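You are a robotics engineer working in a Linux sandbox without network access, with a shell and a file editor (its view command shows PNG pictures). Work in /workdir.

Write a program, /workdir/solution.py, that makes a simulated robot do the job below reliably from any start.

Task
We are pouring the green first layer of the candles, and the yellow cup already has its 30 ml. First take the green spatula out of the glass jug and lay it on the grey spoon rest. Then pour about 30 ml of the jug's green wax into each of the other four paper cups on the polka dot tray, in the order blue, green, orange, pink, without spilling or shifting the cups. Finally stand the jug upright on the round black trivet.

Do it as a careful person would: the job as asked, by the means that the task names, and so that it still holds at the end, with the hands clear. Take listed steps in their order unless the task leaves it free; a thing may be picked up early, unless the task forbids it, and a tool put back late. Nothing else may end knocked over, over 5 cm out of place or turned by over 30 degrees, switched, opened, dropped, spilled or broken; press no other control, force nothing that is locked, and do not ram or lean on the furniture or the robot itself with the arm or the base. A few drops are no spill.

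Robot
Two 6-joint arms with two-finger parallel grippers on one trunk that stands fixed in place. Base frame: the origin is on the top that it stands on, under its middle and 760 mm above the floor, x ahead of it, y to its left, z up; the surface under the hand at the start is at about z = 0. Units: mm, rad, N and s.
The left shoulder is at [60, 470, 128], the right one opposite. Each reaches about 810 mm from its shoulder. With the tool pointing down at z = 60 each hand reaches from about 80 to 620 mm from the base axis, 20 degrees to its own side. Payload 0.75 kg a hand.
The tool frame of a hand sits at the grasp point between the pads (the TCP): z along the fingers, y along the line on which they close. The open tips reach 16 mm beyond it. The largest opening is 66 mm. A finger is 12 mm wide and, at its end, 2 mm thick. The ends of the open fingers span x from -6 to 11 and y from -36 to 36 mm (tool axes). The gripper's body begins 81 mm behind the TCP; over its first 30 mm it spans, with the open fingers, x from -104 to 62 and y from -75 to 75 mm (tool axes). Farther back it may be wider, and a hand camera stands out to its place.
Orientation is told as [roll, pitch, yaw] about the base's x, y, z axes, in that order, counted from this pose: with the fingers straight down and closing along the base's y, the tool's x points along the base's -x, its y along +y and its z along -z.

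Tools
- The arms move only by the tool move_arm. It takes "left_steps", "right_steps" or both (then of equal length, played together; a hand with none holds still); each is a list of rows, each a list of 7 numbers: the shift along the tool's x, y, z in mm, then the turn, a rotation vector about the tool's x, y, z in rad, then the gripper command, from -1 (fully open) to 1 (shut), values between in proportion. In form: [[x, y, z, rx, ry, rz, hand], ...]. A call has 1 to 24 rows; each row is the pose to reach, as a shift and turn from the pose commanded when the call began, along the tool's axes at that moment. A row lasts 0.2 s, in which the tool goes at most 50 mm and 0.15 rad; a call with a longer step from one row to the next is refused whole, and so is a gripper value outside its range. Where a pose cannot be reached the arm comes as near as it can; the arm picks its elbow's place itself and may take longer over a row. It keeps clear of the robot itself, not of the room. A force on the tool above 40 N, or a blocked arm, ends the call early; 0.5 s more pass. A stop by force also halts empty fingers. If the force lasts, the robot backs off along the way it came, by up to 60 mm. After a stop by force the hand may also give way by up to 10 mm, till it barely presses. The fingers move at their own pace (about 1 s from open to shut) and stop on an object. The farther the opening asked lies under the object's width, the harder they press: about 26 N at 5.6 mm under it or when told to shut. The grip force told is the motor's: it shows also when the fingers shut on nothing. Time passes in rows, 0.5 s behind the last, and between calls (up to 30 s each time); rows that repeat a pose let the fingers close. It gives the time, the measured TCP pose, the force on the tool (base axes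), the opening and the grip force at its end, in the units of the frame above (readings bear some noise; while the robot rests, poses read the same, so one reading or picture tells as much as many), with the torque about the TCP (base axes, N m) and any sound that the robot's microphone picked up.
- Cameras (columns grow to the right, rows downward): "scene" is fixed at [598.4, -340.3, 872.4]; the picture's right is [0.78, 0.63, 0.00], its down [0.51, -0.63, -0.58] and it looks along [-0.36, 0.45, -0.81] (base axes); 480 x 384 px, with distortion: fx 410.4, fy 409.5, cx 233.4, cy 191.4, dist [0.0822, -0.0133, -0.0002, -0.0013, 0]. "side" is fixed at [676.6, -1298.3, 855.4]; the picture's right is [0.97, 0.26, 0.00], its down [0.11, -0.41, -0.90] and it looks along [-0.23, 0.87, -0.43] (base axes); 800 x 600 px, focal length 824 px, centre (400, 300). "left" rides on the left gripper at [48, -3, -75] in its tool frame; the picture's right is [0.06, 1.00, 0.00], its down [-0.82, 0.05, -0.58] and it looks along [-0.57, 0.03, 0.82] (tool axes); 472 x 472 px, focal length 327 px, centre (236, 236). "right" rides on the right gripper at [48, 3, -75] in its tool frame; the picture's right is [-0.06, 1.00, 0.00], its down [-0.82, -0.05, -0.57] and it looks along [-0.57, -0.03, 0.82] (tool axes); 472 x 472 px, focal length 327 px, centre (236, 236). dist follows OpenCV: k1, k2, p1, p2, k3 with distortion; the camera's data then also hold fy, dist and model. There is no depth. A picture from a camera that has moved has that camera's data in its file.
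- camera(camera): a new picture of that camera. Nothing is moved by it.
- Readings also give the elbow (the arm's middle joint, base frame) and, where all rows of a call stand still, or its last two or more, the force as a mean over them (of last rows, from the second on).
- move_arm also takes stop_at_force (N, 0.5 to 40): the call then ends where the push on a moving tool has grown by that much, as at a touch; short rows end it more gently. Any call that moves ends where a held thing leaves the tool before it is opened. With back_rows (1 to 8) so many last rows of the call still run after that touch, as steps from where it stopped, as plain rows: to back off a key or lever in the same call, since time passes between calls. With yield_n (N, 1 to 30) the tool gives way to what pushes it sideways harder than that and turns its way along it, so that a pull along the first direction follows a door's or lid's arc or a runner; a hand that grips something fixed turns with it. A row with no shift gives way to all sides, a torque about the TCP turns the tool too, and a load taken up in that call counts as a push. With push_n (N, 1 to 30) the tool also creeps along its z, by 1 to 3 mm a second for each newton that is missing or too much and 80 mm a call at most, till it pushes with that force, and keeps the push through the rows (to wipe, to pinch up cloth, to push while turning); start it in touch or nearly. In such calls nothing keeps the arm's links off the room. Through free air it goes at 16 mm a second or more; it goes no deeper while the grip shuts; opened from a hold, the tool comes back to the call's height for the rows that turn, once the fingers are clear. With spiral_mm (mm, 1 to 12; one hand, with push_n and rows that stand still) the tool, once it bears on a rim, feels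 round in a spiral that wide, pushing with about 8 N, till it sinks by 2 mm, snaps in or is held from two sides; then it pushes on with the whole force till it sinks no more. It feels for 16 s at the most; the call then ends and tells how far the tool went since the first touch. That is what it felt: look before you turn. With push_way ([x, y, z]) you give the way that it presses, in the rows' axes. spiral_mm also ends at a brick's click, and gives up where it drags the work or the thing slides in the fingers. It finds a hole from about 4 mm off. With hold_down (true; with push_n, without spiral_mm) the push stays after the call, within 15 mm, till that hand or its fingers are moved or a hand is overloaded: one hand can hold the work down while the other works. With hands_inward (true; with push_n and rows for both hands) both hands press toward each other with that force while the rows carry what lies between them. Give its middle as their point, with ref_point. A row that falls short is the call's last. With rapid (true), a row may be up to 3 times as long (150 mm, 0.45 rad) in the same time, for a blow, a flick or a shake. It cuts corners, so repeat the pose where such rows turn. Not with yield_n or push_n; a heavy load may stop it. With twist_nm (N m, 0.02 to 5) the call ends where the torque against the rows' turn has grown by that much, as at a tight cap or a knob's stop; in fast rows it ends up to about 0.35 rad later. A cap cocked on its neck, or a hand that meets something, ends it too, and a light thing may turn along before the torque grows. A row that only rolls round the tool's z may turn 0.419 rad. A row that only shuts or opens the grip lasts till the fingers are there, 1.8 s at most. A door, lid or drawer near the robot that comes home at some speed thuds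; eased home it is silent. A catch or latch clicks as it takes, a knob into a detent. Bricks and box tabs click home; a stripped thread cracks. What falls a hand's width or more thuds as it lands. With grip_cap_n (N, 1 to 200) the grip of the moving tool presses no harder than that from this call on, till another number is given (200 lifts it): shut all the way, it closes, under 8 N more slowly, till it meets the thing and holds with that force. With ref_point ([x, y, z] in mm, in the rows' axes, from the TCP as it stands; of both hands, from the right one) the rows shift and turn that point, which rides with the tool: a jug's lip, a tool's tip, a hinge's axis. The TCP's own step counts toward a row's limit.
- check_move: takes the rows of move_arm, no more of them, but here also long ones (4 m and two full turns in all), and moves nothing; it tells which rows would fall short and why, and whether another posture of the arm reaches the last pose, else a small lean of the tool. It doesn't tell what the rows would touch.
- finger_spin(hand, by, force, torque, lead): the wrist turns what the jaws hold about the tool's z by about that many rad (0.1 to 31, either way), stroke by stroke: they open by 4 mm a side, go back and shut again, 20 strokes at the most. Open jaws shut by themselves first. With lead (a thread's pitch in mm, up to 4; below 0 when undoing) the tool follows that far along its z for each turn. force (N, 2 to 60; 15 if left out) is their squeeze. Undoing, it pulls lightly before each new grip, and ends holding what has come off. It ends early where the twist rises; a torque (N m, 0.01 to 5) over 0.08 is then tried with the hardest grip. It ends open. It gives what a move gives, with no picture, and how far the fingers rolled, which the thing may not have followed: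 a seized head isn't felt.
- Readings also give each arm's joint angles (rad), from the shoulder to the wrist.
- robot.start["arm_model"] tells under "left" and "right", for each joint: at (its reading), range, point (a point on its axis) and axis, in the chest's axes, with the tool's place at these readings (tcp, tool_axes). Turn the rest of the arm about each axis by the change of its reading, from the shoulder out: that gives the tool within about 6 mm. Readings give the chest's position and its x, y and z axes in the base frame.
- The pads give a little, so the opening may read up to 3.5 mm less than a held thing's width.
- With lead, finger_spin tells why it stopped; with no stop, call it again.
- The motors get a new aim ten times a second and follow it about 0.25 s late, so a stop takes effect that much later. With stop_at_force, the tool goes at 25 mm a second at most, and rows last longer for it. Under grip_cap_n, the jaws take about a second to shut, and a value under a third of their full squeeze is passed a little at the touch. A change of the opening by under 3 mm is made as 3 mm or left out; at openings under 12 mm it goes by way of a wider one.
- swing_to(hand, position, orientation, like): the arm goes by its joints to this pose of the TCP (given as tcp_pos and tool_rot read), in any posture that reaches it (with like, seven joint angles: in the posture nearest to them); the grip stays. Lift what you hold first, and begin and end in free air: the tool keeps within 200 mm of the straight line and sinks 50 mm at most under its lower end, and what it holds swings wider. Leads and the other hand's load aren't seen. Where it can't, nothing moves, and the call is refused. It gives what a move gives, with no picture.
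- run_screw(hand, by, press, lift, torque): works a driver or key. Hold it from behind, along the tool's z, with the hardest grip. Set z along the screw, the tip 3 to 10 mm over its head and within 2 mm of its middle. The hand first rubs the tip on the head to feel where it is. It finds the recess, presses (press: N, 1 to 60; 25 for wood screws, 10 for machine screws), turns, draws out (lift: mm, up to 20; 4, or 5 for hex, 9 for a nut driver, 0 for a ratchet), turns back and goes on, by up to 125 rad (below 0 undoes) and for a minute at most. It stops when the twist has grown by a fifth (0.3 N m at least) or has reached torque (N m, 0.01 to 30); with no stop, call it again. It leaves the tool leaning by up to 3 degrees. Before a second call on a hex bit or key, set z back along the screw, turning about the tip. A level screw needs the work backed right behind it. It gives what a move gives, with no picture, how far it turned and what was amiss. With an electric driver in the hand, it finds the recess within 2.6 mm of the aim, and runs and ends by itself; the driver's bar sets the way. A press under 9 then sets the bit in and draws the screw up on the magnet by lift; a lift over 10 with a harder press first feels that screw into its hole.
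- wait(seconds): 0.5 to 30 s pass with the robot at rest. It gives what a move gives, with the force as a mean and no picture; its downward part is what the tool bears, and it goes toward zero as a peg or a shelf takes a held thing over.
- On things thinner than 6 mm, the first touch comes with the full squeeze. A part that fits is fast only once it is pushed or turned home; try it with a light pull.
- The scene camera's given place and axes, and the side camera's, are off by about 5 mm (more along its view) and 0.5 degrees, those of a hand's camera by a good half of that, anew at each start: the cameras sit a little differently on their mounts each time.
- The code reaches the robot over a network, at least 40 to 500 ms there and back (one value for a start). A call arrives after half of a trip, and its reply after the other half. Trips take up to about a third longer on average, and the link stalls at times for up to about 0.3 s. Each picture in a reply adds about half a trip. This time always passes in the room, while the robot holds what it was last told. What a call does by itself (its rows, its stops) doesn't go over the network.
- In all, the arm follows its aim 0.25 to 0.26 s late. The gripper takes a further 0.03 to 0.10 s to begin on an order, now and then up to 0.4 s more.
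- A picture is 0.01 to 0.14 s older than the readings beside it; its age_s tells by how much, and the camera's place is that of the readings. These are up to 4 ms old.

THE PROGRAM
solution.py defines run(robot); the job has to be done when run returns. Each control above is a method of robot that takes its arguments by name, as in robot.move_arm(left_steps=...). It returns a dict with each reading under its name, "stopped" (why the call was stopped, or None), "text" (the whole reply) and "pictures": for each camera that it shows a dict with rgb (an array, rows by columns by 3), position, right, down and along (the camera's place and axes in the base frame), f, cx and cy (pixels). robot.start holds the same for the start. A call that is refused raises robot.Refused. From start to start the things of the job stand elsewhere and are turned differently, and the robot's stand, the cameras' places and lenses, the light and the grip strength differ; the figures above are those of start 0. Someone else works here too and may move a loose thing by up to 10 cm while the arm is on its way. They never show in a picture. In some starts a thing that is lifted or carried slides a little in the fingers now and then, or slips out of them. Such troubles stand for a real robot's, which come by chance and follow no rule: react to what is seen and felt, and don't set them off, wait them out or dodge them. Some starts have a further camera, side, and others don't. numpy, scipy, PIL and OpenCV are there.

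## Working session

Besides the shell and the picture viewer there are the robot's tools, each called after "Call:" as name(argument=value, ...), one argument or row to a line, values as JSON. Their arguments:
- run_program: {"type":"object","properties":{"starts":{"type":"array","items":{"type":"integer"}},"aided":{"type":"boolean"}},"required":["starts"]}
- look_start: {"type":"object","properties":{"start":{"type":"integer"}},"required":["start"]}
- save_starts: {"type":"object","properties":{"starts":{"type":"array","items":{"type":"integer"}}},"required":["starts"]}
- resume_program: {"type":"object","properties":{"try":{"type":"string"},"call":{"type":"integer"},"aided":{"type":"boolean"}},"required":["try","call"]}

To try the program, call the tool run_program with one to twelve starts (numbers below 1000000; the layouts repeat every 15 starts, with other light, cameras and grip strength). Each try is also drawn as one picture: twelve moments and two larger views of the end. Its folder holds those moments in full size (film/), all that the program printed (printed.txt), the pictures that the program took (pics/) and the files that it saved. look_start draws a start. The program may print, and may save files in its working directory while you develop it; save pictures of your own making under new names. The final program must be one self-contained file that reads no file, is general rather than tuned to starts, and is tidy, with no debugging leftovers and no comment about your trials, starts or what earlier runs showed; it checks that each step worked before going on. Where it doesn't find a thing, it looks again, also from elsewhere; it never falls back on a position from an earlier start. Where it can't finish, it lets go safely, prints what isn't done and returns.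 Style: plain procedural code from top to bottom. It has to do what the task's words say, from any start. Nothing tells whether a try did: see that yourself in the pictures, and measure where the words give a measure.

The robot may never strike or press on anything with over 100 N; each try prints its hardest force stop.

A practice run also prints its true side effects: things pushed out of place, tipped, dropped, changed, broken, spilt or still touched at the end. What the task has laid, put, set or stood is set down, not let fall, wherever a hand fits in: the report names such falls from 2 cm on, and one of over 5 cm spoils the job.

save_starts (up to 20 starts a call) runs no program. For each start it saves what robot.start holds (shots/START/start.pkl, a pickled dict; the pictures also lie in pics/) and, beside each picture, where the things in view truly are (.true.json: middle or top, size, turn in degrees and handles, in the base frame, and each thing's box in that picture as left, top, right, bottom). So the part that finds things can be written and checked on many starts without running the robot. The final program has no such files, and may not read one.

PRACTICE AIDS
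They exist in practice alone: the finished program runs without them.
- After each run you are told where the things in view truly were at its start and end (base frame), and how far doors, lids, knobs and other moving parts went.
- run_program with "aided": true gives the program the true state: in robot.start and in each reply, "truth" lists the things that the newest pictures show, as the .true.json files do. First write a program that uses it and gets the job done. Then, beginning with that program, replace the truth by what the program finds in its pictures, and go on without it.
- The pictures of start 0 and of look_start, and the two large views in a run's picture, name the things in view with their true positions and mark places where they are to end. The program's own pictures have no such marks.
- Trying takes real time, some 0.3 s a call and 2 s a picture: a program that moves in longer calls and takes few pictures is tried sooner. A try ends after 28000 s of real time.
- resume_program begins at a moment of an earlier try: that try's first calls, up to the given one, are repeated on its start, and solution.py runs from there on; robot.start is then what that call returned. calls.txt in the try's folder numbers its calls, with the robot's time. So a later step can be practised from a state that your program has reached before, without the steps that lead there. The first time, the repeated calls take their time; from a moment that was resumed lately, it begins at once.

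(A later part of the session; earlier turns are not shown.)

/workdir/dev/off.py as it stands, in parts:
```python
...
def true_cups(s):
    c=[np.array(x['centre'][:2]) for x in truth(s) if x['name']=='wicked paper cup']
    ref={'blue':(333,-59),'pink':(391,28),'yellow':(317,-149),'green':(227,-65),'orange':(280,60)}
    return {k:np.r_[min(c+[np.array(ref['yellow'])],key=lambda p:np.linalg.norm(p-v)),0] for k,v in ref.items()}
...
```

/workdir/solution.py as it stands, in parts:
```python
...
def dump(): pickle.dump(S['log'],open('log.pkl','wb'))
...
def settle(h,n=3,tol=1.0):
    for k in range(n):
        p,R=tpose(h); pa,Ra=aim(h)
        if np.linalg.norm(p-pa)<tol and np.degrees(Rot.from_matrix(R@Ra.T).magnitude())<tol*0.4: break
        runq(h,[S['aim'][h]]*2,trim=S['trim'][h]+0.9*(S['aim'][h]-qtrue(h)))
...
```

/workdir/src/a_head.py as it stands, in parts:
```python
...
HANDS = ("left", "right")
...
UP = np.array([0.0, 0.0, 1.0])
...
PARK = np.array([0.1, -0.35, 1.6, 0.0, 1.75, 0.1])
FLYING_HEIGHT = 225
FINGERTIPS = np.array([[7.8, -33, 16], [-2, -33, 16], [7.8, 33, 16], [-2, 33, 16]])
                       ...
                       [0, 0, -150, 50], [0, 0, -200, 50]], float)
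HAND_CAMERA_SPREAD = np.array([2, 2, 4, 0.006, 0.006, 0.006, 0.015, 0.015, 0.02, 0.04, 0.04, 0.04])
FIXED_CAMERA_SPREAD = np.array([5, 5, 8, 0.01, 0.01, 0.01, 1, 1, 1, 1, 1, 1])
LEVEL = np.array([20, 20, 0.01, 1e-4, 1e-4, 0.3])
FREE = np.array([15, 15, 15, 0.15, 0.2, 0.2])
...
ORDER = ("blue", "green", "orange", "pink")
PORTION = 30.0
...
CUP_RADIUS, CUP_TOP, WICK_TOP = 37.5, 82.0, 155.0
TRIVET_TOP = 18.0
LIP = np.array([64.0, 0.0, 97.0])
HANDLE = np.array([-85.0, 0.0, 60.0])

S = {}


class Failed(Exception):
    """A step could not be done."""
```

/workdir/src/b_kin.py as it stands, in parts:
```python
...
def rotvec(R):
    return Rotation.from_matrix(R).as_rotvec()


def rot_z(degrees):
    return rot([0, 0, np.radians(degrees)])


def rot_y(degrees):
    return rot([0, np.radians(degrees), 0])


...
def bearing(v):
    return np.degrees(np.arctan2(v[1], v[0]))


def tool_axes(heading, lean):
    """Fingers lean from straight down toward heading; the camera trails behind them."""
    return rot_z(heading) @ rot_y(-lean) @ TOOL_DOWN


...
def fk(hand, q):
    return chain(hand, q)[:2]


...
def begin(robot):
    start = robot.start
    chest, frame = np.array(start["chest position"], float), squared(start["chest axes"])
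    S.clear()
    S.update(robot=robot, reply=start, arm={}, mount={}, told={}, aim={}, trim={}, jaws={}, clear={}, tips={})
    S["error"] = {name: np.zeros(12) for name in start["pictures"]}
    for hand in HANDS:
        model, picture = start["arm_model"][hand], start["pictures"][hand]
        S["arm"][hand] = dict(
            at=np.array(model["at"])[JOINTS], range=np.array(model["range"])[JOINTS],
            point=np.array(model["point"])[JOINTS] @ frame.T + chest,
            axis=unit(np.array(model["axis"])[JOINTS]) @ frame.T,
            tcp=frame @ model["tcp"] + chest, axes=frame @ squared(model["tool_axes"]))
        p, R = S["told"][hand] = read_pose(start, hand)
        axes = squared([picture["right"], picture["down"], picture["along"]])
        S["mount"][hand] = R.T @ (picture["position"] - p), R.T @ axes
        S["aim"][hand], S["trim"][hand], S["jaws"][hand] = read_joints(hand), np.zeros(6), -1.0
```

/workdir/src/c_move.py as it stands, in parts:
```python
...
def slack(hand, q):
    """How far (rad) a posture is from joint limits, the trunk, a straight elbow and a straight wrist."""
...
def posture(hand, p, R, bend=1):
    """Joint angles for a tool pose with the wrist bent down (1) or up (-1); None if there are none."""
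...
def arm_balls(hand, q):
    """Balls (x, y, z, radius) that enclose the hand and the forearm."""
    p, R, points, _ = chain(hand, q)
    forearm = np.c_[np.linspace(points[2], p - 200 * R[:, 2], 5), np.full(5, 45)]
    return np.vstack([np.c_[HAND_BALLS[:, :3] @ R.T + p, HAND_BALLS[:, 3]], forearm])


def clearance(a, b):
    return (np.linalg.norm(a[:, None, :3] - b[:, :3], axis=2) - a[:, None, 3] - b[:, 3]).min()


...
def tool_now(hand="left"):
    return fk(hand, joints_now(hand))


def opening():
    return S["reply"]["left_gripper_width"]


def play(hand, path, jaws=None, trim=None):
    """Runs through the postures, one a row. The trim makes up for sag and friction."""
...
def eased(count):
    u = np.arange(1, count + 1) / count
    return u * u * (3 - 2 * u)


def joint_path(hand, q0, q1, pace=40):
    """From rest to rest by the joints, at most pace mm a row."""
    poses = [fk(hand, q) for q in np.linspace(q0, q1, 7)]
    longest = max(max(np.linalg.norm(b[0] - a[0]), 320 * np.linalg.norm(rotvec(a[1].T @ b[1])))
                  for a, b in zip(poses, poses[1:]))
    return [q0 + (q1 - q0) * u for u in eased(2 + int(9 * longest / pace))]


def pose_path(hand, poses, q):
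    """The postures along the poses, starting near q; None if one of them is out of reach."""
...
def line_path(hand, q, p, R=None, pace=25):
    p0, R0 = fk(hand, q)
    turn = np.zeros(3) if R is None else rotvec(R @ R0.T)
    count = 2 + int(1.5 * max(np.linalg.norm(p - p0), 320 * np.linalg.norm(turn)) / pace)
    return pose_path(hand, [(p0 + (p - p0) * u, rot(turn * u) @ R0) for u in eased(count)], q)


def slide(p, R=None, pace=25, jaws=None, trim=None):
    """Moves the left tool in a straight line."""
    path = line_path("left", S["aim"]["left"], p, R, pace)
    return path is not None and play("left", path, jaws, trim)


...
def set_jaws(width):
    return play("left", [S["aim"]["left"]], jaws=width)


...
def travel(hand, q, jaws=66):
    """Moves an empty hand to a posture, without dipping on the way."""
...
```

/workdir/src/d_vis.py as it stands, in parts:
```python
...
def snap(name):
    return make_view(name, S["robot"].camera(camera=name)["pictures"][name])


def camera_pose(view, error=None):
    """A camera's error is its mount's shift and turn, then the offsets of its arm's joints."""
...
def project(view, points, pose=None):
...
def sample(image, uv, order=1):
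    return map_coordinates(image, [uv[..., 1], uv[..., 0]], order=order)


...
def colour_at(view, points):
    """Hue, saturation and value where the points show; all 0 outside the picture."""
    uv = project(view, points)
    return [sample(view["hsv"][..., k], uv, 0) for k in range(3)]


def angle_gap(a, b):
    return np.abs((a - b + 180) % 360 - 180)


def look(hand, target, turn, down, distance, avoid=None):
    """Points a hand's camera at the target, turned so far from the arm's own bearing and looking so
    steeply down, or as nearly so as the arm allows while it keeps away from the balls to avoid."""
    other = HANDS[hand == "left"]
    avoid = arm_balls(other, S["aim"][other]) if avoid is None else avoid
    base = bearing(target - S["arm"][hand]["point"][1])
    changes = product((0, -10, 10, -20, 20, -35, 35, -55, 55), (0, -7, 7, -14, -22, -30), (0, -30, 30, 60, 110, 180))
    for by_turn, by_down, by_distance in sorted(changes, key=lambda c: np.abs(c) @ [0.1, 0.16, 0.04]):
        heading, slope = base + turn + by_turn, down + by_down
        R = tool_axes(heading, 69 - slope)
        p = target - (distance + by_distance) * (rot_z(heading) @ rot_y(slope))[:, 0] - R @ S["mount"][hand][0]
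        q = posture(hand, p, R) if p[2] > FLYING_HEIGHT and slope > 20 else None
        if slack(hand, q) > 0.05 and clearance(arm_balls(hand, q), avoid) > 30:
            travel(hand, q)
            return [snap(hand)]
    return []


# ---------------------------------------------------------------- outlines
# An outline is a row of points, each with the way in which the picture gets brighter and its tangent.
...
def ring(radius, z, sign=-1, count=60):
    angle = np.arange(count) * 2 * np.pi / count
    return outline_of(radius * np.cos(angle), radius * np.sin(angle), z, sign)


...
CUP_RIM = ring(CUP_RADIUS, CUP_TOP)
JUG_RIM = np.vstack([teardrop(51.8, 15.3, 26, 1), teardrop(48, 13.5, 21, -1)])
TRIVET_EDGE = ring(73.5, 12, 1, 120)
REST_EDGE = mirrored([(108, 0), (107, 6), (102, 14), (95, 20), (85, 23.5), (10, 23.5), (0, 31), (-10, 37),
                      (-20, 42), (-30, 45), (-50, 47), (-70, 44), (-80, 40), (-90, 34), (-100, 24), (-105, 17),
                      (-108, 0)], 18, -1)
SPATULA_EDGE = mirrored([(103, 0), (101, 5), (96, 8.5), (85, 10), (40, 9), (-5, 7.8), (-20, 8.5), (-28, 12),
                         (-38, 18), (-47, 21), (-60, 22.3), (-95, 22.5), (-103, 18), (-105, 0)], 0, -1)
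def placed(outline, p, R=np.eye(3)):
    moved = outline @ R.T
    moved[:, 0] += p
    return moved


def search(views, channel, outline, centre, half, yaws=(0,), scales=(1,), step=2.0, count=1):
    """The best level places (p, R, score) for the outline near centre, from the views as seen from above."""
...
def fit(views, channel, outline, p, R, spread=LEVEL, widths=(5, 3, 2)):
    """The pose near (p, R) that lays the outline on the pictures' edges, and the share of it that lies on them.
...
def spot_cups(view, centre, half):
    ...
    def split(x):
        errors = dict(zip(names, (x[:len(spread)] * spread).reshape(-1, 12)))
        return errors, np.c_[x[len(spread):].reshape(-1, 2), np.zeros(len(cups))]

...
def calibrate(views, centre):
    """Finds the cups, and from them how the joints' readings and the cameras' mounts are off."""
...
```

```bash
cd /workdir; python - <<'E'
s=open('src/d_vis.py').read()
a=s.index('def look('); b=s.index('# ---------------------------------------------------------------- outlines')
s=s[:a]+'''def view_posture(hand, target, heading, slope, distance):
    """The posture in which the camera sees the target above the open fingers, looking so steeply down."""
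    R = tool_axes(heading, 69 - slope)
    p = target - distance * (rot_z(heading) @ rot_y(slope))[:, 0] - R @ S["mount"][hand][0]
    return posture(hand, p, R) if p[2] > FLYING_HEIGHT and slope > 20 else None


def free_way(hand, q0, q1, avoid):
    gaps = [clearance(arm_balls(hand, q), avoid) for q in np.linspace(q0, q1, 9)]
    return gaps[-1] > 30 and min(gaps) >= min(gaps[0], 25)


def look(hand, target, turn, slope, distance, avoid=None):
    """Takes a picture of the target, turned so far from the arm's own bearing, or as nearly so as the
    arm can while it keeps clear of the other arm and the balls to avoid. Gives a list of one view, or none."""
    other = HANDS[hand == "left"]
    avoid = np.vstack([arm_balls(other, S["aim"][other]), TRUNK] + ([] if avoid is None else [avoid]))
    heading = bearing(target - S["arm"][hand]["point"][1]) + turn
    changes = product((0, -10, 10, -20, 20, -35, 35, -55, 55), (0, -7, 7, -14, -22, -30), (0, -30, 30, 60, 110, 180))
    for change in sorted(changes, key=lambda change: np.abs(change) @ [0.1, 0.16, 0.04]):
        q = view_posture(hand, target, *np.add(change, (heading, slope, distance)))
        if slack(hand, q) > 0.05 and (S["aim"][hand][4] < 0 or free_way(hand, S["aim"][hand], q, avoid)):
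            travel(hand, q)
            return [snap(hand)]
    return []


'''+s[b:]
open('src/d_vis.py','w').write(s)
s=open('src/a_head.py').read()
s=s.replace('''HAND_CAMERA_SPREAD''','''TRUNK = np.array([[0, 0, z, 55] for z in range(50, 500, 70)], float)
TABLE_MIDDLE = np.array([380.0, 0.0, 0.0])
HAND_CAMERA_SPREAD''',1)
s=s.replace('''TRIVET_TOP = 18.0
''','''CUP_INSIDE = (7.6, 27.1, 82.0, 34.3)  # height and radius at the floor, and at the top
JUG_INSIDE = (5.0, 39.0, 97.0, 48.0)
TRIVET_TOP = 18.0
''')
s=s.replace('''HANDLE = np.array([-85.0, 0.0, 60.0])
''','''HANDLE = np.array([-85.0, 0.0, 60.0])
JUG_BALLS = np.array([[0, 0, 35, 56], [0, 0, 70, 58], [50, 0, 90, 18], [-75, 0, 60, 38]], float)
GIVE = 6.0  # the jug's weight tips it forward by so much between the pads
''')
open('src/a_head.py','w').write(s)
E
cat > src/e_find.py <<'E'
# ---------------------------------------------------------------- finding things

SHAPES = {  # picture channel, outline, yaws to try, least score, height and manner of the close looks
    "jug": ("light", JUG_RIM, range(0, 360, 8), 0.33, 90, [(0, 74, 230), (-60, 74, 230), (60, 74, 230)]),
    "spoon rest": ("grey", REST_EDGE, range(0, 360, 4), 0.6, 15, [(0, 72, 310), (-45, 66, 310)]),
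    "trivet": ("light", TRIVET_EDGE, (0,), 0.42, 15, [(0, 62, 340)]),
    "spatula": ("lime", placed(SPATULA_EDGE, 10 * UP), range(0, 360, 3), 0.5, 10, [(0, 72, 310), (-45, 62, 310)]),
}


def sweep():
    """Places all over the table, to look at one after the other."""
    return [TABLE_MIDDLE + [x, y, 0] for y in (0, 220, -220, 420) for x in (-110, 130)]


def survey():
    """Finds the five cups and calibrates both arms on them."""
    for hand in HANDS[::-1]:
        travel(hand, PARK)
    views = [snap("scene")]
    cups = spot_cups(views[0], TABLE_MIDDLE, 450)
    for place in sweep():
        if len(cups) < 2:
            for view in look("left", place, 0, 65, 380):
                cups = spot_cups(view, place, 260)
    for extra in (0, 12):
        if not cups:
            break
        centre = np.mean(list(cups.values()), 0)
        for hand, side in (("right", 1), ("left", -1)):
            travel(HANDS[hand == "left"], PARK)
            for turn, slope, distance in ((-60, 58, 320), (-20, 46, 340), (0, 68, 310), (30, 56, 290), (65, 62, 320))[::side]:
                views += look(hand, centre + 70 * UP, side * turn + extra, slope, distance + 2 * extra)
        cups = S["cups"] = calibrate(views, centre)
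        dbg("cups", cups, *[(n, e[:3], np.degrees(e[6:])) for n, e in S["error"].items() if n in HANDS])
        if all(name in cups for name in ORDER):
            return
    raise Failed("the cups were not all found")


def guesses(name):
    """Where a thing may be: where it was last seen, where the scene camera suggests, then anywhere."""
    channel, outline, yaws = SHAPES[name][:3]
    if name in S["places"]:
        yield S["places"][name][0] * [1, 1, 0]
    for p, _, _ in search([snap("scene")], channel, outline, TABLE_MIDDLE, 480, yaws[::2], step=3, count=3):
        if np.linalg.norm(p - S["arm"]["left"]["point"][1]) < 850:
            yield p
    yield from sweep()


def find(name, hand="left", avoid=None):
    """Looks for a thing until it has been seen from close by. Gives its pose and those views."""
    channel, outline, yaws, least, height, looks = SHAPES[name]
    for guess in guesses(name):
        for _ in range(2):
            views = [view for manner in looks for view in look(hand, guess + height * UP, *manner, avoid)]
            p, R, score = search(views, channel, outline, guess, 150, yaws)[0]
            dbg("find", name, guess, p, bearing(R[:, 0]), "score %.2f" % score)
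            if score < 0.75 * least or np.linalg.norm(p - guess) < 40:
                break
            guess = p
        if score > least:
            S["places"][name] = fit(views, channel, outline, p, R)[:2]
            dbg("  found", S["places"][name][0], bearing(S["places"][name][1][:, 0]))
            return (*S["places"][name], views)
    raise Failed(f"the {name} was not found")


def still_there(name, views, within):
    """Whether the views show the thing where it was last found."""
    channel, outline, yaws, least = SHAPES[name][:4]
    p, R = S["places"][name]
    p_now, R_now, share = fit(views, channel, outline, p, R, widths=(7, 4, 2))
    moved = np.linalg.norm(placed(outline, p_now, R_now)[:, 0] - placed(outline, p, R)[:, 0], axis=1).max()
    dbg("still there", name, p_now - p, "moved %.1f share %.2f" % (moved, share))
    return share > 0.3 and (moved if len(yaws) > 1 else np.linalg.norm(p_now - p)) < within


def wax_in(view, p, inside):
    """The millilitres in an upright cup or jug, from the height at which its far wall turns dark."""
    floor, floor_radius, top, top_radius = inside
    c = camera_pose(view)[0]
    heights = np.arange(floor - 4, top - 20, 0.2)
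    radii = floor_radius + (top_radius - floor_radius) * (heights - floor) / (top - floor)
    angle = np.radians(bearing(p - c) + np.arange(-56, 57, 4))
    wall = p + radii[:, None, None] * np.c_[np.cos(angle), np.sin(angle), 0 * angle] + heights[:, None, None] * UP
    shade = np.median(sample(view["white"], project(view, wall)), axis=1)
    rise = shade[24:] - shade[:-24]
    k = (rise / (shade[:-24] + 40)).argmax()
    if shade[k] > 0.55 * shade[k + 24]:
        return 0.0
    level = np.interp((shade[k] + shade[k + 24]) / 2, np.maximum.accumulate(shade[k:k + 25]), heights[k:k + 25])
    radius = np.interp(level, heights, radii)
    return max(0.0, np.pi * (level - floor) * (radius ** 2 + radius * floor_radius + floor_radius ** 2) / 3000)


E
cat > src/f_spatula.py <<'E'
# ---------------------------------------------------------------- the spatula
# The spatula's frame has x toward the end of its handle. S["hold"] is the tool's pose in the held thing's frame.

def tool_for(p, R):
    return p + R @ S["hold"][0], R @ S["hold"][1]


def held_pose(tool):
    R = tool[1] @ S["hold"][1].T
    return tool[0] - R @ S["hold"][0], R


def note_hold(p, R):
    p_tool, R_tool = tool_now()
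    S["hold"] = (p_tool - p) @ R, R.T @ R_tool


def raised(p, height=FLYING_HEIGHT):
    return np.r_[p[:2], max(p[2], height)]


def back_off(distance, jaws):
    """Opens the left hand, draws it back along its fingers and lifts it."""
    S["holding"] = None
    set_jaws(jaws)
    p, R = fk("left", S["aim"]["left"])
    slide(p - distance * R[:, 2], pace=12)
    slide(raised(fk("left", S["aim"]["left"])[0], 250), trim=np.zeros(6))


def spatula_in_jug():
    """The pose of the spatula that leans in the jug, or None."""
    jug, _, views = find("jug")
    views = views + look("left", jug + 110 * UP, 0, 50, 300)
    poses = [(jug + rot_z(yaw) @ [40, 0, 94], rot_z(yaw) @ rot_y(-57)) for yaw in range(0, 360, 3)]
    spine = np.outer(np.arange(-50, 100, 5), [1, 0, 0])
    green = [sum(sample(view["lime"], project(view, p + spine @ R.T)).mean() for view in views) for p, R in poses]
    p, R, share = fit(views, "lime", SPATULA_EDGE, *poses[np.argmax(green)], FREE, (14, 7, 4, 2.5))
    dbg("spatula in jug", p, R[:, 0] * 100, "share %.2f" % share)
    return (p, R) if share > 0.4 else None


def spatula_lying():
    p, R, views = find("spatula")
    return fit(views, "lime", SPATULA_EDGE, p + 10 * UP, R, FREE, (8, 4, 2.5))[:2]


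def on_rest(lift=0):
    """The pose in which the spatula is let go: its blade in the bowl, its handle just over the trough."""
    p, R = S["places"]["spoon rest"]
    return p + R @ [2, 0, 25.5 + lift], R @ rot_y(-9.5)


def take_spatula(p, R):
    """Grips the handle by its edges and lifts the spatula straight up. Tells whether it came along."""
    steep = R[2, 0] > 0.5
    for lean, flip in product((37, 25, 50, 10) if steep else (8, 0, 20), (0, 180)):
        axes = tool_axes(180, lean) @ rot_z(flip)
        S["hold"] = [72, 0, 0] - axes @ [2.5, 0, 9], axes
        p_tool, R_tool = tool_for(p, R)
        lowest = (p_tool + FINGERTIPS * [1, 0.5, 1] @ R_tool.T)[:, 2].min()
        p_tool = p_tool - R_tool[:, 2] * max(0, 1.5 - lowest)
        ready = p_tool - 70 * R_tool[:, 2]
        above = posture("left", raised(ready), R_tool)
        ends = [posture("left", p_tool, R_tool), posture("left", *tool_for(*on_rest())),
                posture("left", *tool_for(*on_rest(150)))]
        if min(slack("left", q) for q in ends + [above]) > 0.03:
            break
    else:
        raise Failed("the spatula is out of reach")
    travel("left", above)
    slide(ready)
    settle()
    p_now, R_now, share = fit([snap("left")], "lime", SPATULA_EDGE, p, R, FREE / 5, (10, 5, 3))
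    shift = p_now + R_now @ [72, 0, 0] - p - R @ [72, 0, 0]
    dbg("at spatula", lean, flip, shift, "share %.2f" % share)
    if share < 0.35 or np.linalg.norm(shift) > 8:
        slide(raised(ready))
        return False
    slide(p_tool - 15 * R_tool[:, 2], pace=15, jaws=44)
    settle()
    slide(p_tool, pace=8)
    settle(rounds=2)
    note_hold(p, R)
    set_jaws(0)
    dbg("gripped", opening(), tool_now()[0] - p_tool)
    S["holding"] = "spatula"
    blade = p - 105 * R[:, 0]
    if not (11 < opening() < 24 and slide(p_tool + (122 - blade[2]) * UP, pace=14) and opening() > 11):
        back_off(0, 44)
        return False
    S["reply"] = S["robot"].wait(seconds=3)
    return True


def lay_spatula():
    """Carries the spatula over the rest, sees how both lie, and lays it down."""
    for _ in range(4):
        slide(fk("left", S["aim"]["left"])[0] + UP * max(0, 165 - (held_pose(tool_now())[0][2] - 105 * held_pose(tool_now())[1][2, 0])))
        above = posture("left", *tool_for(*on_rest(160)))
        if above is None:
            raise Failed("the spoon rest is out of reach")
        play("left", joint_path("left", S["aim"]["left"], above, 28), trim=np.zeros(6))
        slide(*tool_for(*on_rest(60)))
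        settle()
        if opening() < 11:
            break
        views = look("right", on_rest(10)[0], -15, 48, 400)
        if not still_there("spoon rest", views, 10):
            slide(*tool_for(*on_rest(160)))
            find("spoon rest", "right", spatula_balls())
            continue
        p, R = held_pose(tool_now())
        p_seen, R_seen, share = fit(views + [snap("scene")], "lime", SPATULA_EDGE, p, R, FREE, (12, 6, 3, 2))
        dbg("spatula in hand", p_seen - p, np.degrees(rotvec(R.T @ R_seen)), "share %.2f" % share)
        slide(*tool_for(*on_rest(14)), pace=12)
        settle()
        slide(*tool_for(*on_rest()), pace=5)
        settle(rounds=1, within=2)
        dbg("down", tool_now()[0] - tool_for(*on_rest())[0])
        break
    else:
        raise Failed("the spoon rest was not seen clearly")
    back_off(50, 27)
    S["places"]["spatula"] = on_rest()
    travel("right", PARK)


def spatula_balls():
    p, R = held_pose(tool_now())
    return np.array([[*(p + x * R[:, 0]), 30] for x in (-85, -40, 0, 40)])


def spatula_on_rest():
    """Whether blade and handle both lie low inside the rest's outline."""
    p_rest, R_rest = S["places"]["spoon rest"]
    views = [view for manner in SHAPES["spatula"][5] for view in look("left", p_rest + 15 * UP, *manner)]
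    p_rest, R_rest, score = search(views, "grey", REST_EDGE, p_rest, 120, range(0, 360, 2))[0]
    p, R, _ = search(views, "lime", SPATULA_EDGE, p_rest + 17 * UP, 120, range(0, 360, 3))[0]
    p, R, share = fit(views, "lime", SPATULA_EDGE, p, R @ rot_y(-5), FREE, (8, 4, 2.5))
    blade, handle = ((p + x * R[:, 0] - p_rest) @ R_rest for x in (-75, 75))
    dbg("on rest", blade, handle, "score %.2f share %.2f" % (score, share))
    return (share > 0.4 and abs(blade[0] + 70) < 28 and abs(blade[1]) < 25 and blade[2] < 25
            and abs(handle[1]) < 16 and handle[2] < 38)


def move_spatula():
    for _ in range(4):
        find("spoon rest")
        if take_spatula(*(spatula_in_jug() or spatula_lying())):
            lay_spatula()
            if spatula_on_rest():
                return
    raise Failed("the spatula does not lie on the spoon rest")


E
cat > src/g_jug.py <<'E'
# ---------------------------------------------------------------- the jug

def jug_balls(p, R):
    return np.c_[JUG_BALLS[:, :3] @ R.T + p, JUG_BALLS[:, 3]]


def loaded_balls(q):
    """The left arm together with the jug in its hand."""
    return np.vstack([arm_balls("left", q), jug_balls(*held_pose(fk("left", q)))])


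def cup_balls():
    """The cups, and the room that their wicks may take."""
    return np.array([[p[0], p[1], z, r] for p in S["cups"].values() for z, r in ((40, 50), (110, 72))])


def jug_lowest(p, R):
    """The height of the lowest point of the jug's foot and spout."""
    return min(p[2] - 44 * np.hypot(R[2, 0], R[2, 1]), (p + R @ [52, 0, 70])[2], (p + R @ LIP)[2])


def pour_pose(cup, heading, tilt, lift=0):
    """The jug with its lip over the cup, tilted so far, and just above the wicks."""
    R = rot_z(heading) @ rot_y(tilt)
    p = cup - rot_z(heading) @ [10, 0, 0] - R @ LIP
    return p + UP * (WICK_TOP + 7 + lift - jug_lowest(p, R)), R


def tilt_of(R):
    return np.degrees(np.arctan2(-R[2, 0], R[2, 2]))


def carry_path(q0, q1):
    """A way by the joints on which the jug stays high and does not tilt further; None if there is none."""
    path = joint_path("left", q0, q1, 26)
    if len(path) > 24:
        path = [q0 + (q1 - q0) * u for u in eased(24)]
    poses = [held_pose(fk("left", q)) for q in path]
    leans = [np.degrees(np.arccos(min(R[2, 2], 1))) for _, R in poses]
    if max(leans) < max(leans[0] + 4, leans[-1] + 4, 22) and min(jug_lowest(*pose) for pose in poses) > WICK_TOP + 4:
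        return path
    return None


def take_jug():
    """Grips the jug's handle from the side, with one finger through it, and lifts the jug."""
    for _ in range(4):
        travel("right", PARK)
        p, R, views = find("jug")
        fill = np.median([wax_in(view, p, JUG_INSIDE) for view in views])
        S["onset"] = np.clip(49 - (fill - 170) / 9, 20, 55) if fill else 25
        dbg("fill", [wax_in(view, p, JUG_INSIDE) for view in views], S["onset"])
        for heading, lean in product((83, -83, 72, -72), (66, 58, 74)):
            axes = tool_axes(heading, lean)
            S["hold"] = HANDLE + 5 * axes[:, 2], axes
            p_tool, R_tool = tool_for(p, R)
            ready = p_tool - 48 * R_tool[:, 2]
            above = posture("left", raised(ready, 250), R_tool, -1)
            descent = None if above is None else line_path("left", above, ready)
            approach = descent and line_path("left", descent[-1], p_tool)
            lift = approach and line_path("left", approach[-1], p_tool + (WICK_TOP + 25) * UP)
            if lift and clearance(arm_balls("left", approach[0]), cup_balls()) > 0:
                break
        else:
            raise Failed("the jug's handle is out of reach")
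        room = np.vstack([loaded_balls(q) for q in lift[::4] + [lift[-1]]] + [arm_balls("left", above)])
        travel("left", posture("left", raised(ready, 250), tool_axes(bearing(R_tool[:, 2]), 15)) if False else PARK)
        travel("left", above, 22)
        play("left", descent)
        settle()
        views = look("right", p + 110 * UP, 0, 50, 330, room)
        if not still_there("jug", views, 7):
            slide(raised(ready, 250))
            continue
        slide(p_tool - 14 * R_tool[:, 2], pace=8)
        settle()
        slide(p_tool, pace=5)
        settle(rounds=2)
        set_jaws(0)
        dbg("gripped", heading, lean, opening(), tool_now()[0] - p_tool)
        snap("left"), snap("right")
        if 6 < opening() < 14:
            S["holding"] = "jug"
            S["hold"] = HANDLE + rot_y(-GIVE) @ (5 * axes[:, 2]), rot_y(-GIVE) @ axes
            slide(*tool_for(p + 25 * UP, R), pace=5)
            settle()
            dbg_jug(snap("right"))
            if opening() > 6 and slide(*tool_for(p + (WICK_TOP + 25) * UP, R), pace=16) and opening() > 6:
                return
        back_off(48, 22)
    raise Failed("the jug could not be taken")


def plan_pour(cup):
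    """The best heading of the jug at this cup, with the way there and the posture of the watching arm."""
    tilts = np.linspace(max(S["onset"] - 22, 0), S["onset"] + 16, 8)
    plans = []
    for heading in range(-180, 180, 8):
        hover = posture("left", *tool_for(*pour_pose(cup, heading, tilts[0], 15)), -1)
        way = None if hover is None else carry_path(S["aim"]["left"], hover)
        path = way and pose_path("left", [tool_for(*pour_pose(cup, heading, tilt)) for tilt in tilts], hover)
        if path:
            plans.append((min(slack("left", q) for q in path + [hover]), heading, way, path))
    for margin, heading, way, path in sorted(plans, key=lambda plan: -plan[0]):
        room = np.vstack([loaded_balls(q) for q in (way[-1], path[3], path[-1])])
        if clearance(room, TRUNK) < 10:
            continue
        for turn, slope in product((45, 55, 35, 65, -45, 25, -55, 80, -35, -65), (62, 57, 66)):
            watch = view_posture("right", cup + CUP_TOP * UP, heading + 180 + turn, slope, 290)
            if slack("right", watch) > 0.03 and free_way("right", PARK, watch, room):
                dbg("plan", heading, "slack %.2f" % margin, turn, slope, len(plans))
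                return heading, tilts[0], way, watch
    raise Failed("there is no way to hold the jug over the cup")


def tilt_to(cup, heading, start, end, rows, lift=0):
    poses = [tool_for(*pour_pose(cup, heading, start + (end - start) * u, lift * u)) for u in eased(rows)]
    path = pose_path("left", poses, S["aim"]["left"])
    if not (path and play("left", path) and opening() > 6):
        raise Failed("the jug could not be tilted")


def see_cup(name, view):
    """The cup's place in the watching camera's view, or None if it is not where it was."""
    p, _, share = fit([view], "white", CUP_RIM, S["cups"][name], np.eye(3), LEVEL + [0, 0, 3, 0, 0, 0], (6, 3, 2))
    return p if share > 0.5 else None


def wax_shows(view, p):
    mouth = np.vstack([ring(r, CUP_TOP, count=6 * r)[:, 0] for r in range(1, 33)]) + p
    hue, saturation, value = colour_at(view, mouth)
    return np.mean((angle_gap(hue, 145) < 30) & (saturation > 0.35)) > 0.01


def pour(name):
    cup = S["cups"][name]
    travel("right", PARK)
    heading, rest_tilt, way, watch = plan_pour(cup)
    play("left", way)
    travel("right", watch)
    settle()
    view = snap("right")
    dbg_jug(view)
    seen = see_cup(name, view)
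    dbg("cup", name, seen - cup)
    tilt = S["onset"] - 6
    tilt_to(cup, heading, rest_tilt, tilt, 8)
    settle()
    dbg_jug(snap("right"))
    amount = 0
    while tilt < 100:
        view = snap("right")
        seen = see_cup(name, view)
        amount = wax_in(view, seen, CUP_INSIDE)
        shows = wax_shows(view, seen)
        dbg("  t", S["reply"]["t"], "tilt", tilt, tilt_of(held_pose(tool_now())[1]), "ml", amount, shows, (held_pose(tool_now())[0] + held_pose(tool_now())[1] @ LIP - cup) @ rot_z(heading))
        if amount > PORTION - 2.5:
            break
        step = 0.8 if not (shows or amount) else 0.4 if amount < 18 else 0.2
        tilt_to(cup, heading, tilt, tilt + step, 1)
        tilt += step
    dbg_jug(view)
    tilt_to(cup, heading, tilt, tilt - 9, 3)
    S["reply"] = S["robot"].wait(seconds=2)
    view = snap("right")
    dbg("poured", name, wax_in(view, see_cup(name, view), CUP_INSIDE))
    S["onset"] = tilt
    tilt_to(cup, heading, tilt - 9, tilt - 22, 5, 15)


def stand_jug():
    """Stands the jug on the trivet and draws the hand away."""
    travel("right", PARK)
    trivet = find("trivet", "right", loaded_balls(S["aim"]["left"]))[0] + TRIVET_TOP * UP
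    plans = []
    for heading in range(-180, 180, 8):
        p_tool, R_tool = tool_for(trivet, rot_z(heading))
        hover = posture("left", p_tool + (WICK_TOP + 10) * UP, R_tool, -1)
        way = None if hover is None else carry_path(S["aim"]["left"], hover)
        descent = way and line_path("left", hover, p_tool)
        away = descent and line_path("left", descent[-1], p_tool - 48 * R_tool[:, 2])
        if away and min(clearance(loaded_balls(descent[-1]), cup_balls()), clearance(arm_balls("left", away[-1]), cup_balls())) > 0:
            plans.append((min(slack("left", q) for q in descent + away), heading, way, descent))
    if not plans:
        raise Failed("the trivet is out of reach")
    margin, heading, way, descent = max(plans, key=lambda plan: plan[0])
    dbg("stand", heading, "slack %.2f" % margin, len(plans))
    travel("right", PARK)
    play("left", way)
    R = rot_z(heading)
    slide(*tool_for(trivet + 45 * UP, R), pace=16)
    settle()
    views = look("right", trivet + 70 * UP, 0, 45, 380, np.vstack([loaded_balls(q) for q in descent[::4]]))
    dbg_jug(views[0])
    slide(*tool_for(trivet + 14 * UP, R), pace=8)
    settle()
    for depth in (8, 4, 0, -3, -6):
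        slide(*tool_for(trivet + depth * UP, R), pace=4)
        dbg("  down", depth, held_pose(tool_now())[0] - trivet, tilt_of(held_pose(tool_now())[1]))
        dbg_jug(snap("right"))
    back_off(48, 22)
    dbg_jug(snap("right"))
    views = [snap("right")]
    dbg("end", fit(views, "light", JUG_RIM, trivet, R, FREE))
    travel("right", PARK)
    p, R, views = trivet, R, [v for m in SHAPES["jug"][5] for v in look("left", trivet + 90 * UP, *m)]
    p, R, share = fit(views, "light", JUG_RIM, trivet, R, widths=(10, 5, 3, 2))
    dbg("fill", p, share, [wax_in(view, p, JUG_INSIDE) for view in views])


E
cat > src/h_run.py <<'E'
# ---------------------------------------------------------------- the job

def run(robot):
    begin(robot)
    survey()
    move_spatula()
    take_jug()
    for name in ORDER:
        pour(name)
    stand_jug()
E
sed -i 's/clear={}, tips={})/clear={}, tips={},\n             places={}, holding=None)/' src/b_kin.py
cat > dev/z_dev.py <<'E'


# ---- development harness
import pickle, os, traceback, time, zlib
def _fmt(a):
    if isinstance(a,np.ndarray): return np.array2string(a,precision=1,suppress_small=True,max_line_width=300).replace('\n','')
    if isinstance(a,(float,np.floating)): return '%.1f'%a
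    if isinstance(a,dict): return ' '.join(f'{k}:{_fmt(v)}' for k,v in a.items())
    if isinstance(a,(list,tuple)): return '('+' '.join(_fmt(v) for v in a)+')'
    return str(a)
_OUT=[]
def dbg(*a):
    _OUT.append('[%d] '%S['robot'].n+' '.join(_fmt(v) for v in a))
    if globals().get('ECHO'): print(_OUT[-1])
def dbg_jug(view):
    p,R=held_pose(tool_now()); t=[x for x in S['robot'].truth if 'jug' in x['name']]
    S['robot'].marks.append((S['robot'].n,p,R,dict(S['error']),S['hold']))
    dbg('    jug model',p+R@[-19,0,49],bearing(-np.cross(UP,R[:,1])),tilt_of(R),np.degrees(np.arcsin(R[2,1])),'w',opening(),'truth',[(x['centre'],x['yaw'],x['tilt']) for x in t])
class _Log:
    def __init__(s,robot,old=None,upto=0):
        s.r=robot; s.old=old; s.upto=upto; s.n=0; s.marks=[]; s.truth=[]
        s.start=old[0][2] if old else robot.start; s.log=[('start',{},dict(s.start))]
        s.Refused=robot.Refused if robot else type('Refused',(Exception,),{})
    def __getattr__(s,name):
        def call(**kw):
            s.n+=1
            if s.n<=s.upto:
                if s.n>=len(s.old): raise SystemExit('log ended')
                nm,k,rep=s.old[s.n]
                if nm!=name or k.get('camera')!=kw.get('camera') or (name=='move_arm' and set(k)!=set(kw)): raise SystemExit(f'replay differs at {s.n}: {nm} {list(k)} vs {name} {list(kw)}')
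                if isinstance(rep,str): s.log.append((name,kw,rep)); raise s.Refused(rep)
            else:
                try: rep=dict(getattr(s.r,name)(**kw))
                except s.Refused as e: s.log.append((name,kw,str(e))); dbg('REFUSED',name,e); raise
            s.log.append((name,kw,rep)); s.truth=rep.get('truth') or s.truth
            if name!='camera':
                odd=[l for l in rep['text'].split('\n') if not l.startswith(('t:','left_','right_','chest','left joints allow','right joints allow'))]
                if odd or rep['stopped']: dbg('!!',name,rep['stopped'],odd)
            return rep
        return call
_run=run
def run(robot):
    old=pickle.load(open(RESUME[0],'rb')) if RESUME else None
    L=_Log(robot,old,RESUME[1] if RESUME else 0); t=time.process_time()
    try: _run(L)
    except Exception: _OUT.append(traceback.format_exc()); print(_OUT[-1][-400:])
    finally:
        _OUT.append('cpu %.0f robot %.0f calls %d'%(time.process_time()-t,S['reply']['t'],L.n))
        open('dbg.txt','w').write('\n'.join(_OUT)+'\n'); pickle.dump(L.log,open('log.pkl','wb')); pickle.dump(L.marks,open('marks.pkl','wb'))
E
cat > dev/build.sh <<'E'
#!/bin/bash
# build.sh [run call] : dev build ; build.sh final
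cd /workdir
if [ "$1" = final ]; then cat src/[a-y]_*.py | grep -vE '^\s*dbg(_[a-z]+)?\(' > solution.py
else cat src/[a-y]_*.py dev/z_dev.py > solution.py
 if [ -n "$1" ]; then echo "RESUME=('/workdir/runs/$1/log.pkl',$2)" >> solution.py; else echo "RESUME=None" >> solution.py; fi
fi
python -c "compile(open('solution.py').read(),'s','exec')" && wc -l solution.py
E
chmod +x dev/build.sh; dev/build.sh
cat >> dev/off.py <<'E'
exec(open('/workdir/dev/z_dev.py').read()); ECHO=True
def replay(run_name,upto=10**6):
    old=pickle.load(open(f'/workdir/runs/{run_name}/log.pkl','rb')); L=_Log(None,old,upto)
    try: _run(L)
    except SystemExit as e: print(e)
    return L
E
cat > dev/sim.py <<'E'
# kinematic dry run of the planners
exec(open('/workdir/dev/off.py').read())
class Sim:
    Refused=type('Refused',(Exception,),{}); n=0; truth=[]; marks=[]
    def __init__(s): s.start=pickle.load(open('/workdir/shots/1/start.pkl','rb'))
r=Sim(); begin(r); S['cups']=true_cups(int(sys.argv[1]) if len(sys.argv)>1 else 1); S['onset']=49
axes=tool_axes(83,66); S["hold"] = HANDLE + rot_y(-GIVE) @ (5 * axes[:, 2]), rot_y(-GIVE) @ axes
S['aim']['left']=posture('left',*tool_for(np.array([435,157,180.]),rot_z(-132)),-1); print(S['aim']['left'],fk('right',PARK)[0],fk('left',PARK)[0])
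for n in ORDER:
    t=time.time(); h,tl,way,w=plan_pour(S['cups'][n]); S['aim']['left']=way[-1]; S['onset']+=4.5; print(n,len(way),way[-1],w,time.time()-t)
E
python dev/sim.py 1; python dev/sim.py 4
```

```text
1124 solution.py
[ 0.3  0.   1.9 -1.7 -0.5  1.6] [ 324.9 -443.7  326.9] [324.9 443.2 327. ]
[0] plan -172 slack 0.14 55 57 2
blue 19 [ 0.7  0.6  0.9 -2.3 -0.9  1.8] [ 0.9 -0.   1.5  0.   1.5 -0.2] 0.22039484977722168
[ 0.3  0.   1.9 -1.7 -0.5  1.6] [ 324.9 -443.7  326.9] [324.9 443.2 327. ]
[0] plan -172 slack 0.14 55 57 2
blue 19 [ 0.7  0.6  0.9 -2.3 -0.9  1.8] [ 0.9 -0.   1.5  0.   1.5 -0.2] 0.1331775188446045Traceback (most recent call last):
  File "/workdir/dev/sim.py", line 10, in <module>
    t=time.time(); h,tl,way,w=plan_pour(S['cups'][n]); S['aim']['left']=way[-1]; S['onset']+=4.5; print(n,len(way),way[-1],w,time.time()-t)
                              ~~~~~~~~~^^^^^^^^^^^^^^
  File "/workdir/src/g_jug.py", line 113, in plan_pour
    raise Failed("there is no way to hold the jug over the cup")
Failed: there is no way to hold the jug over the cup
Traceback (most recent call last):
  File "/workdir/dev/sim.py", line 10, in <module>
    t=time.time(); h,tl,way,w=plan_pour(S['cups'][n]); S['aim']['left']=way[-1]; S['onset']+=4.5; print(n,len(way),way[-1],w,time.time()-t)
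                              ~~~~~~~~~^^^^^^^^^^^^^^
  File "/workdir/src/g_jug.py", line 113, in plan_pour
    raise Failed("there is no way to hold the jug over the cup")
Failed: there is no way to hold the jug over the cup
```

```bash
cd /workdir; wc -l src/*; cat > dev/sim2.py <<'E'
exec(open('/workdir/dev/sim.py').read().split("for n in ORDER")[0])
np.set_printoptions(precision=2)
q0=S['aim']['left']
for n,on in zip(ORDER,(49,53,57,62)):
  print(n); cup=S['cups'][n]
  for h in range(-220,-80,12):
    row=[]
    for tl in(on-22,on,on+10):
        q=posture('left',*tool_for(*pour_pose(cup,h,tl)),-1); row.append('%-40s'%(None if q is None else str(q)))
    q=posture('left',*tool_for(*pour_pose(cup,h,on-22,15)),-1); ex=''
    if q is not None:
        P=[held_pose(fk('left',x)) for x in np.linspace(q0,q,15)]; ex='lean %.0f low %.0f'%(max(np.degrees(np.arccos(R[2,2])) for _,R in P),min(jug_lowest(*x) for x in P))
    print('  ',h,*row,ex)
E
python dev/sim2.py
```

```text
   52 src/a_head.py
   96 src/b_kin.py
  154 src/c_move.py
  299 src/d_vis.py
   97 src/e_find.py
  156 src/f_spatula.py
  210 src/g_jug.py
   10 src/h_run.py
 1074 total
[ 0.3  0.   1.9 -1.7 -0.5  1.6] [ 324.9 -443.7  326.9] [324.9 443.2 327. ]
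blue
   -220 None                                     None                                     None                                     
   -208 None                                     None                                     None                                     
   -196 None                                     None                                     [ 0.77  0.74  0.62 -2.17 -0.96  1.11]    
   -184 None                                     [ 0.75  0.64  0.8  -2.25 -0.84  1.34]    [ 0.79  0.53  1.   -2.19 -0.68  1.1 ]    
   -172 [ 0.7   0.6   0.92 -2.24 -0.82  1.69]    [ 0.78  0.45  1.12 -2.33 -0.57  1.42]    [ 0.83  0.38  1.24 -2.34 -0.43  1.27]    lean 27 low 177
   -160 [ 0.72  0.4   1.25 -2.3  -0.56  1.77]    [ 0.83  0.31  1.33 -2.63 -0.35  1.77]    [ 0.89  0.28  1.4  -2.92 -0.24  1.91]    lean 27 low 177
   -148 [ 0.77  0.25  1.48 -2.57 -0.33  2.11]    [ 0.9   0.21  1.48  2.8  -0.28  2.68]    None                                     lean 27 low 167
   -136 None                                     [ 0.99  0.15  1.57  2.17 -0.45 -2.88]    [ 1.06  0.17  1.55  1.98 -0.55 -2.85]    
   -124 [ 0.96  0.06  1.74  2.11 -0.44 -2.38]    [ 1.09  0.13  1.6   1.98 -0.72 -2.6 ]    [ 1.16  0.18  1.54  1.9  -0.83 -2.68]    lean 39 low 177
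   -112 [ 1.1   0.04  1.77  1.96 -0.74 -2.1 ]    [ 1.2   0.15  1.57  1.93 -1.01 -2.45]    [ 1.25  0.22  1.48  1.89 -1.12 -2.59]    lean 46 low 177
   -100 [ 1.23  0.06  1.73  1.94 -1.05 -1.95]    [ 1.29  0.21  1.49  1.94 -1.3  -2.36]    None                                     lean 53 low 177
   -88 None                                     None                                     None                                     
green
   -220 None                                     None                                     [ 0.9   0.8   0.53 -2.03 -1.2   0.91]    
   -208 None                                     [ 0.87  0.72  0.66 -2.11 -1.08  1.13]    [ 0.9   0.56  0.96 -2.02 -0.93  0.82]    
   -196 [ 0.82  0.76  0.62 -2.17 -1.12  1.56]    [ 0.88  0.5   1.04 -2.12 -0.82  1.09]    [ 0.91  0.4   1.22 -2.03 -0.68  0.83]    lean 31 low 177
   -184 [ 0.82  0.5   1.07 -2.16 -0.84  1.51]    [ 0.9   0.34  1.29 -2.17 -0.57  1.17]    [ 0.95  0.28  1.41 -2.1  -0.43  0.95]    lean 31 low 177
   -172 [ 0.83  0.32  1.36 -2.2  -0.59  1.58]    [ 0.95  0.22  1.48 -2.4  -0.34  1.44]    [ 1.01  0.18  1.55 -2.53 -0.2   1.44]    lean 31 low 177
   -160 [ 0.88  0.18  1.57 -2.4  -0.36  1.84]    [ 1.02  0.12  1.61  2.99 -0.21  2.41]    [ 1.09  0.11  1.65  2.29 -0.22  2.97]    lean 31 low 169
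   -148 None                                     [ 1.11  0.06  1.69  2.14 -0.38 -2.94]    [ 1.19  0.07  1.69  1.9  -0.48 -2.85]    
   -136 [ 1.07 -0.02  1.83  2.17 -0.38 -2.54]    [ 1.22  0.03  1.73  1.94 -0.66 -2.64]    [ 1.29  0.08  1.69  1.84 -0.77 -2.69]    lean 39 low 177
   -124 [ 1.2  -0.06  1.87  1.97 -0.68 -2.21]    None                                     None                                     lean 45 low 177
   -112 None                                     None                                     None                                     
   -100 None                                     None                                     None                                     
   -88 None                                     None                                     None                                     
orange
   -220 None                                     [ 0.68  0.56  0.94 -1.95 -1.36  0.76]    [ 0.68  0.43  1.19 -1.87 -1.26  0.48]    
   -208 [ 0.64  0.67  0.77 -2.03 -1.39  1.24]    [ 0.66  0.4   1.21 -1.94 -1.15  0.73]    [ 0.67  0.29  1.4  -1.85 -1.05  0.46]    lean 35 low 177
   -196 [ 0.6   0.47  1.12 -2.03 -1.17  1.19]    [ 0.65  0.26  1.42 -1.92 -0.94  0.73]    [ 0.67  0.17  1.58 -1.82 -0.84  0.46]    lean 35 low 177
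   -184 [ 0.58  0.3   1.38 -2.01 -0.96  1.19]    [ 0.65  0.12  1.61 -1.92 -0.72  0.76]    [ 0.7   0.05  1.74 -1.79 -0.6   0.49]    lean 35 low 177
   -172 [ 0.58  0.14  1.6  -2.01 -0.75  1.22]    [ 0.69  0.    1.76 -1.96 -0.49  0.86]    [ 0.76 -0.06  1.86 -1.81 -0.35  0.57]    lean 35 low 177
   -160 [ 0.6  -0.    1.79 -2.05 -0.53  1.33]    [ 0.75 -0.11  1.89 -2.21 -0.24  1.19]    None                                     lean 35 low 174
   -148 [ 0.66 -0.14  1.94 -2.3  -0.3   1.67]    None                                     [ 0.95 -0.2   2.01  1.83 -0.26 -2.89]    lean 35 low 167
   -136 [ 0.76 -0.25  2.05  2.82 -0.2   2.93]    [ 0.98 -0.24  2.03  1.94 -0.44 -2.78]    [ 1.09 -0.21  2.03  1.75 -0.58 -2.72]    lean 155 low 156
   -124 [ 0.92 -0.33  2.12  2.09 -0.46 -2.5 ]    [ 1.12 -0.25  2.03  1.85 -0.77 -2.59]    [ 1.21 -0.19  2.    1.76 -0.91 -2.63]    lean 42 low 177
   -112 [ 1.1  -0.35  2.14  1.95 -0.81 -2.23]    [ 1.26 -0.21  2.    1.86 -1.1  -2.47]    None                                     lean 49 low 177
   -100 [ 1.28 -0.31  2.1   1.94 -1.16 -2.06]    None                                     None                                     lean 57 low 177
   -88 None                                     None                                     None                                     
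pink
   -220 None                                     None                                     None                                     
   -208 None                                     None                                     [ 0.6   0.66  0.82 -1.91 -1.16  0.57]    
   -196 None                                     [ 0.58  0.63  0.84 -2.02 -1.05  0.84]    [ 0.6   0.49  1.12 -1.89 -0.92  0.52]    
   -184 [ 0.53  0.73  0.65 -2.15 -1.12  1.38]    [ 0.59  0.45  1.14 -2.01 -0.8   0.82]    [ 0.63  0.35  1.33 -1.86 -0.67  0.51]    lean 40 low 177
   -172 [ 0.53  0.49  1.06 -2.15 -0.85  1.34]    [ 0.62  0.31  1.36 -2.04 -0.56  0.88]    [ 0.67  0.24  1.5  -1.86 -0.42  0.55]    lean 40 low 177
   -160 [ 0.55  0.32  1.33 -2.2  -0.6   1.41]    [ 0.67  0.2   1.52 -2.21 -0.31  1.1 ]    None                                     lean 40 low 176
   -148 [ 0.59  0.18  1.53 -2.4  -0.37  1.67]    None                                     None                                     lean 40 low 166
   -136 None                                     [ 0.83  0.06  1.71  2.01 -0.34 -2.98]    [ 0.91  0.07  1.73  1.72 -0.44 -2.84]    
   -124 [ 0.77 -0.01  1.78  2.22 -0.37 -2.77]    [ 0.93  0.04  1.73  1.85 -0.63 -2.74]    [ 1.01  0.09  1.71  1.73 -0.74 -2.76]    lean 42 low 177
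   -112 [ 0.89 -0.05  1.83  1.98 -0.65 -2.42]    [ 1.04  0.06  1.7   1.84 -0.92 -2.63]    [ 1.1   0.13  1.65  1.76 -1.03 -2.71]    lean 47 low 177
   -100 [ 1.02 -0.04  1.82  1.93 -0.97 -2.25]    [ 1.13  0.12  1.63  1.86 -1.21 -2.55]    [ 1.17  0.21  1.54  1.81 -1.31 -2.68]    lean 54 low 177
   -88 [ 1.14  0.02  1.75  1.95 -1.27 -2.14]    [ 1.2   0.21  1.5   1.89 -1.48 -2.5 ]    [ 1.22  0.32  1.39  1.84 -1.57 -2.66]    lean 61 low 177
```

```bash
cd /workdir; sed -i 's/for turn, slope in product((45, 55, 35, 65, -45, 25, -55, 80, -35, -65), (62, 57, 66)):/for turn, slope in product((45, 55, 65, 75, 35, 85, 100, 115, -45, -60, -80), (62, 57, 66)):/; s/for heading in range(-180, 180, 8):/for heading in range(-180, 180, 5):/' src/g_jug.py; python dev/sim.py 1; python dev/sim.py 4;  python dev/sim.py 9
```

```text
[ 0.3  0.   1.9 -1.7 -0.5  1.6] [ 324.9 -443.7  326.9] [324.9 443.2 327. ]
[0] plan -175 slack 0.20 55 57 3
blue 21 [ 0.7  0.7  0.7 -2.3 -0.9  1.8] [ 1.  -0.   1.5  0.   1.5 -0.1] 0.2046811580657959
[ 0.3  0.   1.9 -1.7 -0.5  1.6] [ 324.9 -443.7  326.9] [324.9 443.2 327. ]
[0] plan -175 slack 0.20 55 57 3
blue 21 [ 0.7  0.7  0.7 -2.3 -0.9  1.8] [ 1.  -0.   1.5  0.   1.5 -0.1] 0.2020103931427002
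[ 0.3  0.   1.9 -1.7 -0.5  1.6] [ 324.9 -443.7  326.9] [324.9 443.2 327. ]
[0] plan -175 slack 0.20 55 57 3
blue 21 [ 0.7  0.7  0.7 -2.3 -0.9  1.8] [ 1.  -0.   1.5  0.   1.5 -0.1] 0.19708704948425293Traceback (most recent call last):
  File "/workdir/dev/sim.py", line 10, in <module>
    t=time.time(); h,tl,way,w=plan_pour(S['cups'][n]); S['aim']['left']=way[-1]; S['onset']+=4.5; print(n,len(way),way[-1],w,time.time()-t)
                              ~~~~~~~~~^^^^^^^^^^^^^^
  File "/workdir/src/g_jug.py", line 113, in plan_pour
    raise Failed("there is no way to hold the jug over the cup")
Failed: there is no way to hold the jug over the cup
Traceback (most recent call last):
  File "/workdir/dev/sim.py", line 10, in <module>
    t=time.time(); h,tl,way,w=plan_pour(S['cups'][n]); S['aim']['left']=way[-1]; S['onset']+=4.5; print(n,len(way),way[-1],w,time.time()-t)
                              ~~~~~~~~~^^^^^^^^^^^^^^
  File "/workdir/src/g_jug.py", line 113, in plan_pour
    raise Failed("there is no way to hold the jug over the cup")
Failed: there is no way to hold the jug over the cup
Traceback (most recent call last):
  File "/workdir/dev/sim.py", line 10, in <module>
    t=time.time(); h,tl,way,w=plan_pour(S['cups'][n]); S['aim']['left']=way[-1]; S['onset']+=4.5; print(n,len(way),way[-1],w,time.time()-t)
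                              ~~~~~~~~~^^^^^^^^^^^^^^
  File "/workdir/src/g_jug.py", line 113, in plan_pour
    raise Failed("there is no way to hold the jug over the cup")
Failed: there is no way to hold the jug over the cup
```

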